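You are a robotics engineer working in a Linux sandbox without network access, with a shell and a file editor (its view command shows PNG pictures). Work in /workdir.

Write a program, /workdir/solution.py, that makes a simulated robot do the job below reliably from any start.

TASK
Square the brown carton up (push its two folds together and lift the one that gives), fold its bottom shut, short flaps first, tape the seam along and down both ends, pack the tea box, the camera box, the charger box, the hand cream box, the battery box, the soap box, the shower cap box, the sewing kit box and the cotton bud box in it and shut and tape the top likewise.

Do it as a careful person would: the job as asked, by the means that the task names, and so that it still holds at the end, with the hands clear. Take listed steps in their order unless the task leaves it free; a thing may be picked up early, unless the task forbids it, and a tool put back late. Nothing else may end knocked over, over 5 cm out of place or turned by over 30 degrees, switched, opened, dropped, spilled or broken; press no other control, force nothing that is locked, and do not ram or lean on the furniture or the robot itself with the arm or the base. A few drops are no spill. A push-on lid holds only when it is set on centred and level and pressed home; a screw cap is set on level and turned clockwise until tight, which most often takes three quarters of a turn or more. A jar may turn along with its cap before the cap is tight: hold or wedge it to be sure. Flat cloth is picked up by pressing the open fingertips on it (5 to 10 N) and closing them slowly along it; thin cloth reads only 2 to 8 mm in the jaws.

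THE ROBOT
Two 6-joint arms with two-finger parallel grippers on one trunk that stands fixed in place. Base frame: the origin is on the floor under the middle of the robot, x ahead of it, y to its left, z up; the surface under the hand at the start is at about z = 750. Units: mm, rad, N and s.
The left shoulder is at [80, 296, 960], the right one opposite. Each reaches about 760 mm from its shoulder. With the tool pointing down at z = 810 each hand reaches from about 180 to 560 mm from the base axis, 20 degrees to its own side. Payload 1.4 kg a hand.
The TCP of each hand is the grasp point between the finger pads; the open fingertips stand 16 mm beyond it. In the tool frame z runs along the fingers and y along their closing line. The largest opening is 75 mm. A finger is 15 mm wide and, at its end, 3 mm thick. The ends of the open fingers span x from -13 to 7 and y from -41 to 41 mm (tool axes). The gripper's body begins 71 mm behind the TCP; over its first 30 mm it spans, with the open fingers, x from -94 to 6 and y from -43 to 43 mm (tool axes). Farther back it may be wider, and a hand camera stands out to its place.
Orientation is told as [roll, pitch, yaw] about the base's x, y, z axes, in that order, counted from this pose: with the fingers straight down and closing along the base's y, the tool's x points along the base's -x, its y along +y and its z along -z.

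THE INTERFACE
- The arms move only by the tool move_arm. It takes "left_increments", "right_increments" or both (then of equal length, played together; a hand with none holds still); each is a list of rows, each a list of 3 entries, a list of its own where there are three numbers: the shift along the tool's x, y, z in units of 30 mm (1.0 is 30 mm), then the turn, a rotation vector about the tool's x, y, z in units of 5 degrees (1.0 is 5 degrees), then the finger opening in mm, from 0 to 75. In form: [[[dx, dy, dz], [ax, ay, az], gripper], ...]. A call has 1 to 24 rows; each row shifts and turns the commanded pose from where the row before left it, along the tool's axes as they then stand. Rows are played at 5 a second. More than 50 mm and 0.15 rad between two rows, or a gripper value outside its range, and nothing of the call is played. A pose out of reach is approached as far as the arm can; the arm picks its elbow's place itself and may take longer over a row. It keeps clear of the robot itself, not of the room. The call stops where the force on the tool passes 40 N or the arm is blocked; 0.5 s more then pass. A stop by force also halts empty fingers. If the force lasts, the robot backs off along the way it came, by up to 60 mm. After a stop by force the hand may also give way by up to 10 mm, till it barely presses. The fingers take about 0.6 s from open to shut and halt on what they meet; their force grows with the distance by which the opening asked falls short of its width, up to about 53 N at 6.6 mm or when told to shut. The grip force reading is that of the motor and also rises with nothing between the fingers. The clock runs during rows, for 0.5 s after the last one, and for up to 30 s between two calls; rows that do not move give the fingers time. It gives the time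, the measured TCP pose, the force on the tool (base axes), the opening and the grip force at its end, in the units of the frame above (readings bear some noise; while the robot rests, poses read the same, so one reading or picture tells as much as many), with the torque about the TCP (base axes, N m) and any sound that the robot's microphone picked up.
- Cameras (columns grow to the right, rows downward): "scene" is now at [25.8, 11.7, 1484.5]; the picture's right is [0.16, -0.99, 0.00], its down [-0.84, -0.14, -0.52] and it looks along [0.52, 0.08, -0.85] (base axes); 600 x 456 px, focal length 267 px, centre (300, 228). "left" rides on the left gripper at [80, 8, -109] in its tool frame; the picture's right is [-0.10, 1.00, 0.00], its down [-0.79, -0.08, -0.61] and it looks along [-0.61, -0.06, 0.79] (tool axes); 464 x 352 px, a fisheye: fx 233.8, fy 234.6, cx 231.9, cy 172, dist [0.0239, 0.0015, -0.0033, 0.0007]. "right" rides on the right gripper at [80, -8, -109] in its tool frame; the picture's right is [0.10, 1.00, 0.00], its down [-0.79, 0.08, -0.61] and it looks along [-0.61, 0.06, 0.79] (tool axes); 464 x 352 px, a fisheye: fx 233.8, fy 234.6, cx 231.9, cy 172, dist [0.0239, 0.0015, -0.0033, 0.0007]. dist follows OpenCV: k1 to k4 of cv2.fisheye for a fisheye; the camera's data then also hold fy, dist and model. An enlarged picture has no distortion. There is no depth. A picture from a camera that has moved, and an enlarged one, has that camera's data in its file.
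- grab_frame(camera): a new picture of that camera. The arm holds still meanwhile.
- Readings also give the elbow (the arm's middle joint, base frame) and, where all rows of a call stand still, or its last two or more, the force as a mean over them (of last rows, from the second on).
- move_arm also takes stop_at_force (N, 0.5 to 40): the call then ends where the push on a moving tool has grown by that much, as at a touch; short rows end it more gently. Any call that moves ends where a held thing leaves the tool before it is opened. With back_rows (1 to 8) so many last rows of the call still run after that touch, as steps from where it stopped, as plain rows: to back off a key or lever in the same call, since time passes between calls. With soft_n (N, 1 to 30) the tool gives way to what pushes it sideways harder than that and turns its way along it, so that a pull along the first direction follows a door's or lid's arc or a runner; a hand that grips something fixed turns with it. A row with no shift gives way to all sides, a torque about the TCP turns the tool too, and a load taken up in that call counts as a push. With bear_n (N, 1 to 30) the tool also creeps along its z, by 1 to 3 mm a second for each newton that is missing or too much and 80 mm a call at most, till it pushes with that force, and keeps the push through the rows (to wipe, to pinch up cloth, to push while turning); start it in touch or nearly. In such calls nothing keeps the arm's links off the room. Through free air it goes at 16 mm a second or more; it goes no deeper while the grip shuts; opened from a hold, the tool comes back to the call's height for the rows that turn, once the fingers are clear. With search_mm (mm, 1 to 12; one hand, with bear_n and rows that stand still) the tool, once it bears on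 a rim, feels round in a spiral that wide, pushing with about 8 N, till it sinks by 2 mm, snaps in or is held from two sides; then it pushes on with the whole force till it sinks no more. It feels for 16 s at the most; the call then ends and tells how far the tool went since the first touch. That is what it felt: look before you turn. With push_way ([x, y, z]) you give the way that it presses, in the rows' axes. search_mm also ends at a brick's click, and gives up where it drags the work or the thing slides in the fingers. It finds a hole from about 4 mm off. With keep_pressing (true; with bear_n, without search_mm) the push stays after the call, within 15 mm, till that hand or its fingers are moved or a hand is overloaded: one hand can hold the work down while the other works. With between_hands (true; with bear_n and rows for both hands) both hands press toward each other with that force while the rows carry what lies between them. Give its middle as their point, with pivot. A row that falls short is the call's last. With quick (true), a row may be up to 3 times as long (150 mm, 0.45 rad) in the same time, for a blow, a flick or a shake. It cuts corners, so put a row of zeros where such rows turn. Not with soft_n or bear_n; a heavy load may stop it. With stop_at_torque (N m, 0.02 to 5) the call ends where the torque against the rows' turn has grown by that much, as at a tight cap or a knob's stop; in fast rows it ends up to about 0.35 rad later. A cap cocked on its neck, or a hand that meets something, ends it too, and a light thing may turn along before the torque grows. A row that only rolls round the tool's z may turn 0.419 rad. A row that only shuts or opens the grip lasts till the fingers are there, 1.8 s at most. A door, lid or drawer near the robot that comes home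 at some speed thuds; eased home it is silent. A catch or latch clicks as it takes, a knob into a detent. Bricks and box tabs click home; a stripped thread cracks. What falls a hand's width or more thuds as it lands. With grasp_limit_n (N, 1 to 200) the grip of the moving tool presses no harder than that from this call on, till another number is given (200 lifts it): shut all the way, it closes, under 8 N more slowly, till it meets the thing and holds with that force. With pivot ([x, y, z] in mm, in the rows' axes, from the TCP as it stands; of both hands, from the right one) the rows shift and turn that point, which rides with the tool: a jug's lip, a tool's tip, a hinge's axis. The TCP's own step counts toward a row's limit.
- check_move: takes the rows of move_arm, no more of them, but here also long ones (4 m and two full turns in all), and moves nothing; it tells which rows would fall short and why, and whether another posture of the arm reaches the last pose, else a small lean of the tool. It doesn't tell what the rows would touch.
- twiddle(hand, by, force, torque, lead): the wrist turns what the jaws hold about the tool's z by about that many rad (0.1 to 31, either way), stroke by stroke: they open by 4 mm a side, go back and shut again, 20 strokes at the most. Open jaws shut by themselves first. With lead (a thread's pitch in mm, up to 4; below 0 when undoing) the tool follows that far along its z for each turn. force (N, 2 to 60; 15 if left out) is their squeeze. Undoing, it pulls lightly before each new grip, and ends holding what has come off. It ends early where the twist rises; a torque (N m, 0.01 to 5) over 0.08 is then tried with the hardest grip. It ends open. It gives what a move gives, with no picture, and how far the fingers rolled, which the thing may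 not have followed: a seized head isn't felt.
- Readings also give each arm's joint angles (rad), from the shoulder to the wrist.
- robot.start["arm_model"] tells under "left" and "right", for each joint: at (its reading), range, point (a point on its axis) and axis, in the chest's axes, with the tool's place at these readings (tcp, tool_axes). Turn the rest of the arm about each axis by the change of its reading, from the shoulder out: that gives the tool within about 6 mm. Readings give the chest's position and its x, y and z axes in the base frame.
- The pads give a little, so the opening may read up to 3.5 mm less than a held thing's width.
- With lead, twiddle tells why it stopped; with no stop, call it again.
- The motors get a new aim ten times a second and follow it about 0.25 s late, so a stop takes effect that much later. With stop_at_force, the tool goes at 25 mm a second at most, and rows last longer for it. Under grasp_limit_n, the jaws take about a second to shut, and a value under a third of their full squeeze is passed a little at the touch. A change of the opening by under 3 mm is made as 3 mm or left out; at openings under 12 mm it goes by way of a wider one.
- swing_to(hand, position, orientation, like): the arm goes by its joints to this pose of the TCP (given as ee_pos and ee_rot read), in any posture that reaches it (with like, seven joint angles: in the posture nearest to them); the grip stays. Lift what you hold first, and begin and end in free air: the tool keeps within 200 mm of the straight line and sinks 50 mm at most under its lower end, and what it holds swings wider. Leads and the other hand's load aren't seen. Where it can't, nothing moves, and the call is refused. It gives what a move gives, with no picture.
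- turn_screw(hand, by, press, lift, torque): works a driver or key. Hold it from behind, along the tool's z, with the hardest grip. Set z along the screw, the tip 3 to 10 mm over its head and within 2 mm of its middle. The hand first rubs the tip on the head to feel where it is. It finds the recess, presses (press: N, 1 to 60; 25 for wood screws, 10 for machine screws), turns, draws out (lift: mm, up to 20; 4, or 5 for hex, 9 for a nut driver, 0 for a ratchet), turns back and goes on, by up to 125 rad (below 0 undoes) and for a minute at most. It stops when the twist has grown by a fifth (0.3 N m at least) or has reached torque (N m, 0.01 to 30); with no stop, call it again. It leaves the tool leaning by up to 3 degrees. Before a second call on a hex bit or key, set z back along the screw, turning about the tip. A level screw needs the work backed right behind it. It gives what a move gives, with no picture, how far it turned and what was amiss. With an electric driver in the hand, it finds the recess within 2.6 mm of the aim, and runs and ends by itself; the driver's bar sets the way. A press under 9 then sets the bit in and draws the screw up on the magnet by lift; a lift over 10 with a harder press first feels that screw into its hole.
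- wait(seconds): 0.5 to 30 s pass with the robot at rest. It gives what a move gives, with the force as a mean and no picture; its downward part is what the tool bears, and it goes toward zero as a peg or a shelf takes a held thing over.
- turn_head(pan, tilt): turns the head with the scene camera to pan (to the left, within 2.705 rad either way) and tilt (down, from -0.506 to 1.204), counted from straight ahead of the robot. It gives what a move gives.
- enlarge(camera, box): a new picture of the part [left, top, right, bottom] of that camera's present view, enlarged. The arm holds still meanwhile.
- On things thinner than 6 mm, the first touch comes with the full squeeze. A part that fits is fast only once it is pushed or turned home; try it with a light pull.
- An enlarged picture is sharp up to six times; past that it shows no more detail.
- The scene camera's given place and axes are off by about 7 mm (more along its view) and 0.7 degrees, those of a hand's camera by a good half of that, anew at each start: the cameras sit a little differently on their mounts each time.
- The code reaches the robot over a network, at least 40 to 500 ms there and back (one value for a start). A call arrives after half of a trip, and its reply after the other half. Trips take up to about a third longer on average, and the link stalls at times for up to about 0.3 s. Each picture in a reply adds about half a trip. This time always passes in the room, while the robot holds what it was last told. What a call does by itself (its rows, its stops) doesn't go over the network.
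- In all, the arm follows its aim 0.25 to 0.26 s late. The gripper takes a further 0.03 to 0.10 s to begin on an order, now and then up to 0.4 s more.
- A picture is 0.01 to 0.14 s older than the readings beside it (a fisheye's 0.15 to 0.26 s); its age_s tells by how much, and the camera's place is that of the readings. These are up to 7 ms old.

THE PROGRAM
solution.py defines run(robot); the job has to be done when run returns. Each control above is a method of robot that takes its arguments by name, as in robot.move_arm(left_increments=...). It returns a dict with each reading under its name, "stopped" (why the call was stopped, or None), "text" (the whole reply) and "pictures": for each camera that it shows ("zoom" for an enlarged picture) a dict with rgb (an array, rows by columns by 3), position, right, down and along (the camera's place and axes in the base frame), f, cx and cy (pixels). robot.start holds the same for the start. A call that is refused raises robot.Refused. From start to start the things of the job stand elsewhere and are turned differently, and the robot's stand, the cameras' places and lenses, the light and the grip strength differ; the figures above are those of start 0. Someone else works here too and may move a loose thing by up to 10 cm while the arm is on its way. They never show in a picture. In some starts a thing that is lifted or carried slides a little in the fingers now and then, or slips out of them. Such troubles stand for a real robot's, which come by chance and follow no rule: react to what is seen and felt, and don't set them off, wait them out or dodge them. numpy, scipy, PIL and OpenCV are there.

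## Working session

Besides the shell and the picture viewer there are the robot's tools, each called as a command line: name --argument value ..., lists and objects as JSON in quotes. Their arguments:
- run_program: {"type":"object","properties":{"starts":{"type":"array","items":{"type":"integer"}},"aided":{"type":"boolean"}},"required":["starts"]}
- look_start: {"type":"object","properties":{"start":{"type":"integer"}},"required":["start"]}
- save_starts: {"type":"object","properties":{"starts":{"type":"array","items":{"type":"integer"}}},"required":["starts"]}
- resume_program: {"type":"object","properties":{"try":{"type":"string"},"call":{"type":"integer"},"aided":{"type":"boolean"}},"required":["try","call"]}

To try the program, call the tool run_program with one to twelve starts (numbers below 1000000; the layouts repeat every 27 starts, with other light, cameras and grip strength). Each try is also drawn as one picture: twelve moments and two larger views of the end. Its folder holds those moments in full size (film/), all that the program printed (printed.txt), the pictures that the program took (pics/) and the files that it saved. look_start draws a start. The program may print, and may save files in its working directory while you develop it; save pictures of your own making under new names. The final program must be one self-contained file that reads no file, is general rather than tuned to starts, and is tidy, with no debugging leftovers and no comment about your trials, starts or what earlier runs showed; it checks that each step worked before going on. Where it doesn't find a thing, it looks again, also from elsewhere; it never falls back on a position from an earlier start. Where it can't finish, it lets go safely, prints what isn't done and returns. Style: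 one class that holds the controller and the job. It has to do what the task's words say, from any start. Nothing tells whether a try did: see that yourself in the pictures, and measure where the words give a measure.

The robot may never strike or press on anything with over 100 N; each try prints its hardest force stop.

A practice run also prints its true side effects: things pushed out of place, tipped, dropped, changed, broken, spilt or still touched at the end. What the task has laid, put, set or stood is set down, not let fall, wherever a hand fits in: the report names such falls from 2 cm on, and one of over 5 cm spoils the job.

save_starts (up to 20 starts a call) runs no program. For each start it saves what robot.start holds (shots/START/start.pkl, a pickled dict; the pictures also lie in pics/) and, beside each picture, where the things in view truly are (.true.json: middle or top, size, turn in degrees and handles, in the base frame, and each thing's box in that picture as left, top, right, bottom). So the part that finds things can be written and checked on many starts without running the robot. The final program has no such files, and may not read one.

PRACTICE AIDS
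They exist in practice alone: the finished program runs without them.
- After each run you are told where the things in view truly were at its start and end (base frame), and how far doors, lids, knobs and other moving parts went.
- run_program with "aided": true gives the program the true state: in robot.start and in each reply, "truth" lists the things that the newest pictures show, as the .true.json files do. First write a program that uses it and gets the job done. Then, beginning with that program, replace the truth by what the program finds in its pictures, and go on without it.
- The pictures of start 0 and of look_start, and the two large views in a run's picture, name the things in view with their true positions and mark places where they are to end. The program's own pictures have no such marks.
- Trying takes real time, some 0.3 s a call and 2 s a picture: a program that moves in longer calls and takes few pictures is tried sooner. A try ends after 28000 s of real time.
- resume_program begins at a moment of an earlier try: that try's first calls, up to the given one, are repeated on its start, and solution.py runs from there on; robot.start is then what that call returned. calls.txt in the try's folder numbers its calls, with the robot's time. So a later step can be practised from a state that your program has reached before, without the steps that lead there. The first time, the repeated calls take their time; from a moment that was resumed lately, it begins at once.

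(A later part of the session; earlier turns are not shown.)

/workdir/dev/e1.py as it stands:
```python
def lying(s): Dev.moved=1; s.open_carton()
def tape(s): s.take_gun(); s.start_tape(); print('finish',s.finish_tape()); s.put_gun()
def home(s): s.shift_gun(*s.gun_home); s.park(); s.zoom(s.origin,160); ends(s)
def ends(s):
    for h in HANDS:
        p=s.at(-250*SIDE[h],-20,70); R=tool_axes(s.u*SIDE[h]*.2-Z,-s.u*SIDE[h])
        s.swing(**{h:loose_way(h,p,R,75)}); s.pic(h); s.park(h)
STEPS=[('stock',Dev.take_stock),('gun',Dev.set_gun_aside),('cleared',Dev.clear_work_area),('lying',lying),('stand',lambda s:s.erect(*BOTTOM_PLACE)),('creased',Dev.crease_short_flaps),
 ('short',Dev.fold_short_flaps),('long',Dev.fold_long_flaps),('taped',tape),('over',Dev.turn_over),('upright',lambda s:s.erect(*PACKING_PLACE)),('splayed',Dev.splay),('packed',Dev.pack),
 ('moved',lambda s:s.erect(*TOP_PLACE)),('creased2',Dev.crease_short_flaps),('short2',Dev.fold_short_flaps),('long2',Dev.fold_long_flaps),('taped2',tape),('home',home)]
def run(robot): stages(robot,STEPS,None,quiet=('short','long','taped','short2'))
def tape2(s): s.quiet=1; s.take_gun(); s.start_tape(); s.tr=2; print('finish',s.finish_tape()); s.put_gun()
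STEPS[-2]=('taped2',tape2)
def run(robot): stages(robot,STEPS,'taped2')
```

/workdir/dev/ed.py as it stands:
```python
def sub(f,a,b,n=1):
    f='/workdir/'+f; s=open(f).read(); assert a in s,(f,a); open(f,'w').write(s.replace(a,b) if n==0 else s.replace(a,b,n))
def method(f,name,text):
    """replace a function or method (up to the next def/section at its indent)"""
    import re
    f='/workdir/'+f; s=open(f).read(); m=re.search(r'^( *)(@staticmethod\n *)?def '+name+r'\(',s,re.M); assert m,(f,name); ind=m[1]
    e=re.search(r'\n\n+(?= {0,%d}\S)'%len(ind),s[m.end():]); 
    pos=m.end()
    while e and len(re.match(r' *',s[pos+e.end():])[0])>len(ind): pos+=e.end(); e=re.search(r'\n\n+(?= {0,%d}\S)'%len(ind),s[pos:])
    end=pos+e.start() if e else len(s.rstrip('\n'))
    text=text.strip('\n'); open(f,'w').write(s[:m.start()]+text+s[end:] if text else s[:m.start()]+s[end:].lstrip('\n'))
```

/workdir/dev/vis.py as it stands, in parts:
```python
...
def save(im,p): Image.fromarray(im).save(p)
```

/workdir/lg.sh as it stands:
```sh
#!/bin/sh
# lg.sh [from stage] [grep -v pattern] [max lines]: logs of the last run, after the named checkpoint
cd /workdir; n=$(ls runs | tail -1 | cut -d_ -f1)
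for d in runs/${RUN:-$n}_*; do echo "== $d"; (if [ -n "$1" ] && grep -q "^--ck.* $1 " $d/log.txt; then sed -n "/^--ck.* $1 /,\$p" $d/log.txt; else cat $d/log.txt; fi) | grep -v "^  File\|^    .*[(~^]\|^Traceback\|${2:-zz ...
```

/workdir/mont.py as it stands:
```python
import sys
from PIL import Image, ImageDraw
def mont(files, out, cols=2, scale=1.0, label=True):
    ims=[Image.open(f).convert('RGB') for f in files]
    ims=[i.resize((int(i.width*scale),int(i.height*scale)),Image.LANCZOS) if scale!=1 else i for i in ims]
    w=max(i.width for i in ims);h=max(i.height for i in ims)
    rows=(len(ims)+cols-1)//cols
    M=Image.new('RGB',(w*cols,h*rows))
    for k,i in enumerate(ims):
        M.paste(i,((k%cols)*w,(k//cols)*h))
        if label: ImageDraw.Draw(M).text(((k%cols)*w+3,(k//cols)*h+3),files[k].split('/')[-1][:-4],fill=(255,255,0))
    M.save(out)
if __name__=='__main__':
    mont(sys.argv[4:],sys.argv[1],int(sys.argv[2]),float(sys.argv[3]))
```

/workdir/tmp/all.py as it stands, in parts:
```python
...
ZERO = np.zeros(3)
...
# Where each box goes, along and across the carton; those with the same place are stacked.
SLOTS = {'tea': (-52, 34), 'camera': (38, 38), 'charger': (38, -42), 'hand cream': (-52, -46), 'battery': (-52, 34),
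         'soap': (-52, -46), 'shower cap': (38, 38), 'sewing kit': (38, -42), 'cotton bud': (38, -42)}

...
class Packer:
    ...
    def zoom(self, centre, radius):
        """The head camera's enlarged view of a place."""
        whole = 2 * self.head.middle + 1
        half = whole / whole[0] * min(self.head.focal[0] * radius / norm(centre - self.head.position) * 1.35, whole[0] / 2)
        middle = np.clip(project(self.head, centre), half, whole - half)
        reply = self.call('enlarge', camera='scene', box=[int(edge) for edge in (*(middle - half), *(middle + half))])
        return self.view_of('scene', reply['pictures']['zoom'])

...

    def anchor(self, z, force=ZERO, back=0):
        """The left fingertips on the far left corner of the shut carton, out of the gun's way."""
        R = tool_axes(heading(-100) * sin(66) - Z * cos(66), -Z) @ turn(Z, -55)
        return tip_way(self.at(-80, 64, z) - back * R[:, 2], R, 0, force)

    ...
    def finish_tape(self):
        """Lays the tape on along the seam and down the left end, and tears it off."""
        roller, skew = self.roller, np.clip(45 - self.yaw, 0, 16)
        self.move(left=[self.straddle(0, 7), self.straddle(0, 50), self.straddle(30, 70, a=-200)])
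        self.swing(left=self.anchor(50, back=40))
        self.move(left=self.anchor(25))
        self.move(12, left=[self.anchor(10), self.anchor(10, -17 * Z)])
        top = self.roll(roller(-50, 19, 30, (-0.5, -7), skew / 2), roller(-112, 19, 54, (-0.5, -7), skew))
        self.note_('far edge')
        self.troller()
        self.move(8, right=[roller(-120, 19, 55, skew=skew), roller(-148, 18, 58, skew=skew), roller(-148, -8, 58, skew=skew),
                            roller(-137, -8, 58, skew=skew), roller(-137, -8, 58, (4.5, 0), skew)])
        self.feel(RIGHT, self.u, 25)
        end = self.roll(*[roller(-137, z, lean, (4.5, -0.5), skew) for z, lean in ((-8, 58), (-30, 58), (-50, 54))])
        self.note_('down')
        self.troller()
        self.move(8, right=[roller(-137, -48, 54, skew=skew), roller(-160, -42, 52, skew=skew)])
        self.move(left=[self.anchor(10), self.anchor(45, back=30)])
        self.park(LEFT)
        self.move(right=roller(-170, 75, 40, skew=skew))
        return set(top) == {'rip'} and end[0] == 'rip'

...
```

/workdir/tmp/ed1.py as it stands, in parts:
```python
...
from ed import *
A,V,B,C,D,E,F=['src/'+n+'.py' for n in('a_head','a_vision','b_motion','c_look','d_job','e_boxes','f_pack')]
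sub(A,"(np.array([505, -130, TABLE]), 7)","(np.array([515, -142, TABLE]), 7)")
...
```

```bash
cd /workdir; ./lg.sh "" "roller" 44 | cut -c1-80
```

```text
== runs/117_start9
564 gun [ 408. -597.] 31 m=0.61 err=[-13. -12.] 1 tilt=0
579 lays ['snap', 'rip'] snap, rip l tip=[-75.  -8.  10.] err=[ 0. -8.  3.] op=5
581 lays ['rip', 'rip'] rip, rip l tip=[-75.  -8.  10.] err=[ 0. -8.  3.] op=53.
582 finish_ta L -200,29,69 e0,-1,-1 F-1,1,-1 o53
   mid=468,-155,802 y32 phi270 r-0 sh89 Bt90 ft90 lt90 rt90
584 finish_ta L -106,89,67 e2,1,1 F-7,-9,0 o0
   mid=468,-155,802 y32 phi270 r-0 sh89 Bt90 ft90 lt90 rt90
586 finish_ta L -79,62,26 e1,-2,1 F-4,-3,2 o0
   mid=468,-155,802 y32 phi270 r-0 sh89 Bt90 ft90 lt90 rt90
588 finish_ta L -79,63,9 e1,-1,-1 F-1,2,20 o0
   mid=468,-155,802 y32 phi270 r-0 sh89 Bt90 ft90 lt90 rt90
591 lays ['rip', 'rip', 'rip', 'rip'] rip, rip rip, rip l tip=[-79.  63.   8.] e
592 finish_ta R -141,-1,-7 e-4,-1,1 F-6,-1,-3 o22 rip
   mid=468,-155,802 y32 phi270 r-0 sh89 Bt90 ft90 lt90 rt90
594 lays ['rip', 'snap', 'rip'] rip, snap, rip l tip=[-79.  63.   8.] err=[ 1. -
595 finish_ta R -161,-1,-43 e-1,-1,-1 F1,0,-7 o22
   mid=468,-155,802 y32 phi270 r-0 sh89 Bt90 ft90 lt90 rt90
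597 finish_ta L -101,79,31 e-1,-3,-26 F0,-1,-6 o0
   mid=477,-122,812 y33 phi263 r0 sh89 Bt90 ft90 lt90 rt90
599 park L -501,133,178 e2,-3,1 F3,3,4 o0 snap, thud
   mid=559,60,802 y68 phi270 r0 sh89 Bt90 ft90 lt90 rt90
601 finish_ta R -173,0,77 e-3,0,2 F3,-3,-8 o22
   mid=559,60,802 y68 phi270 r0 sh89 Bt90 ft90 lt90 rt90
finish True
605 put_gun R 376,-92,126 e1,0,4 F-9,-1,-7 o22
   mid=559,60,802 y68 phi270 r0 sh89 Bt90 ft90 lt90
607 put_gun R 378,-92,-29 e2,0,3 F1,1,-2 o22
   mid=559,60,802 y68 phi270 r0 sh89 Bt90 ft90 lt90
609 release_g R 377,-92,-74 e2,0,5 F-3,0,-1 o22
   mid=559,60,802 y68 phi270 r0 sh89 Bt90 ft90 lt90
611 release_g R 335,-279,-38 e0,-1,-2 F0,1,-2 o60
   mid=559,60,802 y68 phi270 r0 sh89 Bt90 ft90 lt90
613 release_g R 334,-278,41 e-1,-1,-3 F-2,1,-4 o60
   mid=559,60,802 y68 phi270 r0 sh89 Bt90 ft90 lt90
--ck 614 taped2 t 1046.5
```

```bash
cd /workdir; for d in runs/11[34]_*; do echo -n "$d "; grep -B1 "^--ck.* long " $d/log.txt | head -1 | cut -d' ' -f3-5 | tr '\n' ' '; grep -A1 "^--ck.* taped " $d/log.txt | tail -1 | cut -d' ' -f3-5 | tr '\n' ' '; grep "lays" $d/log.txt | sed -n 4p | sed 's/.* l tip/l tip/; s/op.*//'; done; ls runs/117_start9/pics/*zoom.png | tr '\n' ' '; python3 - <<'E'
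from PIL import Image
import glob
f=sorted(glob.glob('/workdir/runs/117_start9/pics/*zoom.png'))
im=Image.new('RGB',(1600,400))
for i,k in enumerate((3,4,6,7)): im.paste(Image.open(f[k]).crop((150,120,310,280)).resize((400,400),Image.LANCZOS),(400*i,0))
im.save('/workdir/tmp/a.png')
E
```

```text
runs/113_start0 418 -157 28 420 -157 28 l tip=[-81.  64.   6.] err=[-1.  0. -4.] 
runs/113_start11 runs/113_start3 430 -136 30 430 -136 30 l tip=[-80.  65.  12.] err=[-0.  1.  2.] 
runs/113_start5 426 -161 28 428 -161 28 l tip=[-77.  -7.   9.] err=[-2. -7.  2.] 
runs/113_start7 401 -138 29 401 -137 29 l tip=[-78.  65.  16.] err=[2. 1. 6.] 
runs/113_start8 426 -160 27 427 -160 27 l tip=[-81.  61.   6.] err=[-1. -3. -4.] 
runs/113_start9 430 -152 30 431 -152 29 l tip=[-78.  65.   9.] err=[ 2.  1. -1.] 
runs/114_start0 414 -150 29 416 -150 29 l tip=[-80.  63.   6.] err=[-0. -1. -4.] 
runs/114_start10 429 -139 30 429 -140 30 l tip=[-80.  63.   9.] err=[-0. -1. -1.] 
runs/114_start11 438 -147 27 441 -147 27 l tip=[-81.  62.   0.] err=[ -1.  -2. -10.] 
runs/114_start13 416 -159 26 421 -160 26 l tip=[-81.  63.   5.] err=[-1. -1. -5.] 
runs/114_start5 433 -168 29 435 -168 28 l tip=[-83.  63.   8.] err=[-3. -1. -2.] 
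runs/114_start6 417 -154 29 419 -154 28 l tip=[-81.  64.   6.] err=[-1. -0. -4.] 
runs/114_start7 411 -142 30 411 -141 30 l tip=[-78.  66.  17.] err=[2. 2. 7.] 
runs/114_start9 433 -147 29 434 -147 29 l tip=[-80.  64.   9.] err=[ 0.  0. -1.] 
runs/117_start9/pics/618_zoom.png runs/117_start9/pics/631_zoom.png runs/117_start9/pics/641_zoom.png runs/117_start9/pics/643_zoom.png runs/117_start9/pics/645_zoom.png runs/117_start9/pics/647_zoom.png runs/117_start9/pics/652_zoom.png runs/117_start9/pics/655_zoom.png runs/117_start9/pics/657_zoom.png runs/117_start9/pics/659_zoom.png runs/117_start9/pics/661_zoom.png runs/117_start9/pics/665_zoom.png runs/117_start9/pics/667_zoom.png runs/117_start9/pics/669_zoom.png runs/117_start9/pics/671_zoom.png runs/117_start9/pics/673_zoom.png 
```

View /workdir/tmp/a.png

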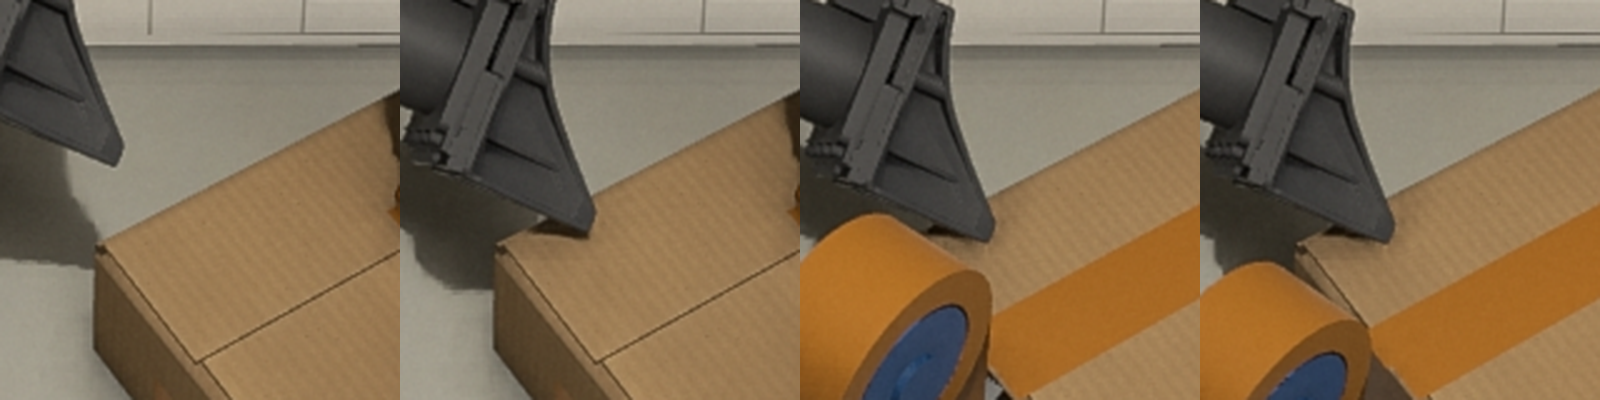

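```bash
cd /workdir; python3 - <<'E'
from PIL import Image
import glob
f=sorted(glob.glob('/workdir/runs/117_start9/pics/*zoom.png'))
im=Image.new('RGB',(1500,456))
im.paste(Image.open(f[8]),(0,0)); im.paste(Image.open(f[7]).crop((190,180,270,260)).resize((450,450),Image.LANCZOS),(600,0)); im.paste(Image.open(f[8]).crop((140,150,240,250)).resize((450,450),Image.LANCZOS),(1050,0))
im.save('/workdir/tmp/a.png')
E
```

```text
(no output)
```

View /workdir/tmp/a.png

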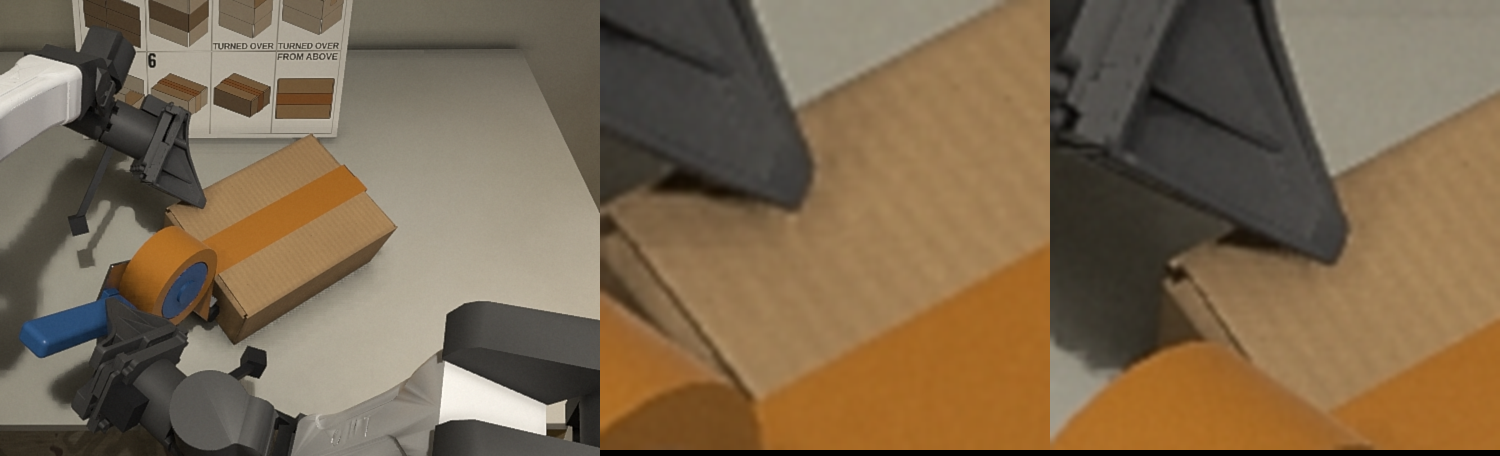

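```bash
cd /workdir; cat > tmp/ed2.py <<'E'
import sys; sys.path.insert(0,'dev')
from ed import *
A,V,B,C,D,E,F=['src/'+n+'.py' for n in('a_head','a_vision','b_motion','c_look','d_job','e_boxes','f_pack')]
sub(D,"def anchor(self, z, force=ZERO, back=0):","def anchor(self, z, force=ZERO, back=0, grip=None):")
sub(D,"- back * R[:, 2], R, 0, force)","- back * R[:, 2], R, grip, force)")
sub(D,"self.anchor(50, back=40)","self.anchor(50, back=40, grip=0)")
sub(D,"[self.anchor(10), self.anchor(45, back=30)]","[self.anchor(10), self.anchor(24, grip=20), self.anchor(55, back=30)]")
sub(A,"'soap': (-52, -46)","'soap': (-52, -42)")
sub(A,"'tea': (-52, 34)","'tea': (-49, 34)"); sub(A,"'battery': (-52, 34)","'battery': (-49, 34)")
sub(A,"(-52, -46)","(-48, -44)"); sub(A,"(-52, -42)","(-48, -44)"); sub(A,"(38, -42)","(37, -41)",0); sub(A,"(38, 38)","(37, 38)",0)
E
python3 tmp/ed2.py; cat src/*.py > tmp/all.py; sed -i 's/s.tr=2; print/s.tr=1; print/; s/s.put_gun()$/s.put_gun(); s.where(s.origin); s.park(); ends(s)/' dev/e1.py
```

```text
(no output)
```

resume_program --try "runs/114_start9" --call 560 --aided true

```text
start 9: the program ran to its end; ended at 1062 s after 47 calls; force stops 0; side effects: none; picture: runs/118_start9/film.png
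truly, at the start (base frame, mm): brown carton middle [420.0, -10.0, 752.0], turned -90.0 degrees; tea box middle [588.0, 198.0, 773.0], turned -50.0 degrees; brown carton inside top [375.0, -10.0, 838.0], turned -90.0 degrees; camera box middle [323.0, 307.0, 772.0], turned -158.0 degrees; charger box middle [486.0, 357.0, 767.0], turned -8.0 degrees; hand cream box middle [483.0, 153.0, 768.0], turned -87.0 degrees; battery box middle [618.0, 22.0, 764.0], turned -7.0 degrees; soap box middle [413.0, 247.0, 762.0], turned -106.0 degrees; shower cap box middle [615.0, 120.0, 762.0], turned 176.0 degrees; sewing kit box middle [577.0, 310.0, 760.0], turned -114.0 degrees; cotton bud box middle [613.0, -201.0, 761.0], turned -121.0 degrees; brown carton front bottom flap middle [326.0, -10.0, 752.0], turned to 0.0 degrees (shut 90.0, open 0.0); brown carton back bottom flap middle [326.0, -180.0, 762.0], turned to 0.0 degrees (shut 90.0, open 0.0); brown carton left bottom flap middle [330.0, 25.0, 759.0], turned to 0.0 degrees (shut 90.0, open 0.0); brown carton back wall middle [420.0, -180.0, 762.0], turned to 178.0 degrees (shut 90.0, open 0.0); brown carton left wall middle [420.0, 25.0, 759.0], turned to 2.0 degrees (shut 90.0, open 0.0)
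truly, at the end (base frame, mm): brown carton middle [541.0, -109.0, 802.0], turned -58.0 degrees; brown carton back top flap middle [432.0, -180.0, 853.0], turned to 89.7 degrees (shut 90.0, open 0.0); brown carton back wall middle [395.0, -203.0, 802.0], turned to 90.9 degrees (shut 90.0, open 0.0); brown carton right top flap middle [509.0, -223.0, 849.0], turned to 90.0 degrees (shut 90.0, open 0.0); brown carton left top flap middle [427.0, -89.0, 849.0], turned to 90.0 degrees (shut 90.0, open 0.0); brown carton right wall middle [533.0, -260.0, 802.0], turned to 89.1 degrees (shut 90.0, open 0.0); brown carton front top flap middle [505.0, -132.0, 853.0], turned to 90.3 degrees (shut 90.0, open 0.0); blue tape gun middle [454.0, -546.0, 779.0], turned 30.0 degrees; brown carton left wall middle [404.0, -53.0, 802.0], turned to 89.1 degrees (shut 90.0, open 0.0)
truly, parts that move: brown carton front bottom flap turns from 90 (shut) to 0 (open) degrees: 0 at the start, 0 to 0 on the way, 0 at the end; brown carton back bottom flap turns from 90 (shut) to 0 (open) degrees: 0 at the start, 0 to 0 on the way, 0 at the end; brown carton left bottom flap turns from 90 (shut) to 0 (open) degrees: 0 at the start, 0 to 0 on the way, 0 at the end; brown carton back wall turns from 90 (shut) to 0 (open) degrees: 178 at the start, 90.9 to 178 on the way, 90.9 at the end; brown carton left wall turns from 90 (shut) to 0 (open) degrees: 2 at the start, 2 to 89.1 on the way, 89.1 at the end; brown carton left top flap turns from 90 (shut) to 0 (open) degrees: 90 at the start, 90 to 90 on the way, 90 at the end; brown carton back top flap turns from 90 (shut) to 0 (open) degrees: 89.7 at the start, 89.7 to 89.7 on the way, 89.7 at the end; brown carton front top flap turns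 from 90 (shut) to 0 (open) degrees: 90.3 at the start, 90.3 to 90.3 on the way, 90.3 at the end
```

```bash
cd /workdir; ./lg.sh "" "roller\|park\|release\|put_gun" 44 | cut -c1-80; python3 mont.py tmp/a.png 3 1 $(ls runs/118_start9/pics/*.png | tail -3)
```

```text
== runs/118_start9
564 gun [ 407. -596.] 31 m=0.54 err=[-14. -11.] 1 tilt=0
577 lays ['snap', 'rip'] snap, rip l tip=[-75.  -8.  10.] err=[ 0. -8.  3.] op=5
579 lays ['rip', 'rip'] rip, rip l tip=[-75.  -8.  10.] err=[ 0. -8.  3.] op=53.
580 finish_ta L -199,32,69 e1,2,-1 F6,1,2 o53
581 finish_ta L -107,90,68 e1,1,2 F-8,-9,-1 o0
582 finish_ta L -79,64,26 e1,0,1 F-2,0,2 o0
583 finish_ta L -79,63,9 e1,-1,-1 F1,2,18 o0
585 lays ['rip', 'rip', 'rip', 'rip'] rip, rip, rip rip l tip=[-80.  63.   9.] e
586 finish_ta R -142,-1,-9 e-5,-1,-1 F-8,2,-5 o22 rip
587 lays ['rip', 'snap', 'rip'] rip, snap, rip l tip=[-80.  63.   9.] err=[ 0. -
588 finish_ta R -160,-2,-43 e0,-2,-1 F2,0,-6 o22
589 finish_ta L -100,84,63 e1,2,-4 F4,6,-2 o20
591 finish_ta R -170,2,75 e0,2,0 F1,-2,-9 o22 snap
finish True
   mid=469,-155,802 y32 phi270 r0 sh89 Bt90 rt90
602 ends L -243,-19,54 e3,1,1 F-6,-1,-2 o75
605 ends R 247,-21,54 e0,-1,0 F2,3,0 o75
--ck 607 taped2 t 1062.0
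```

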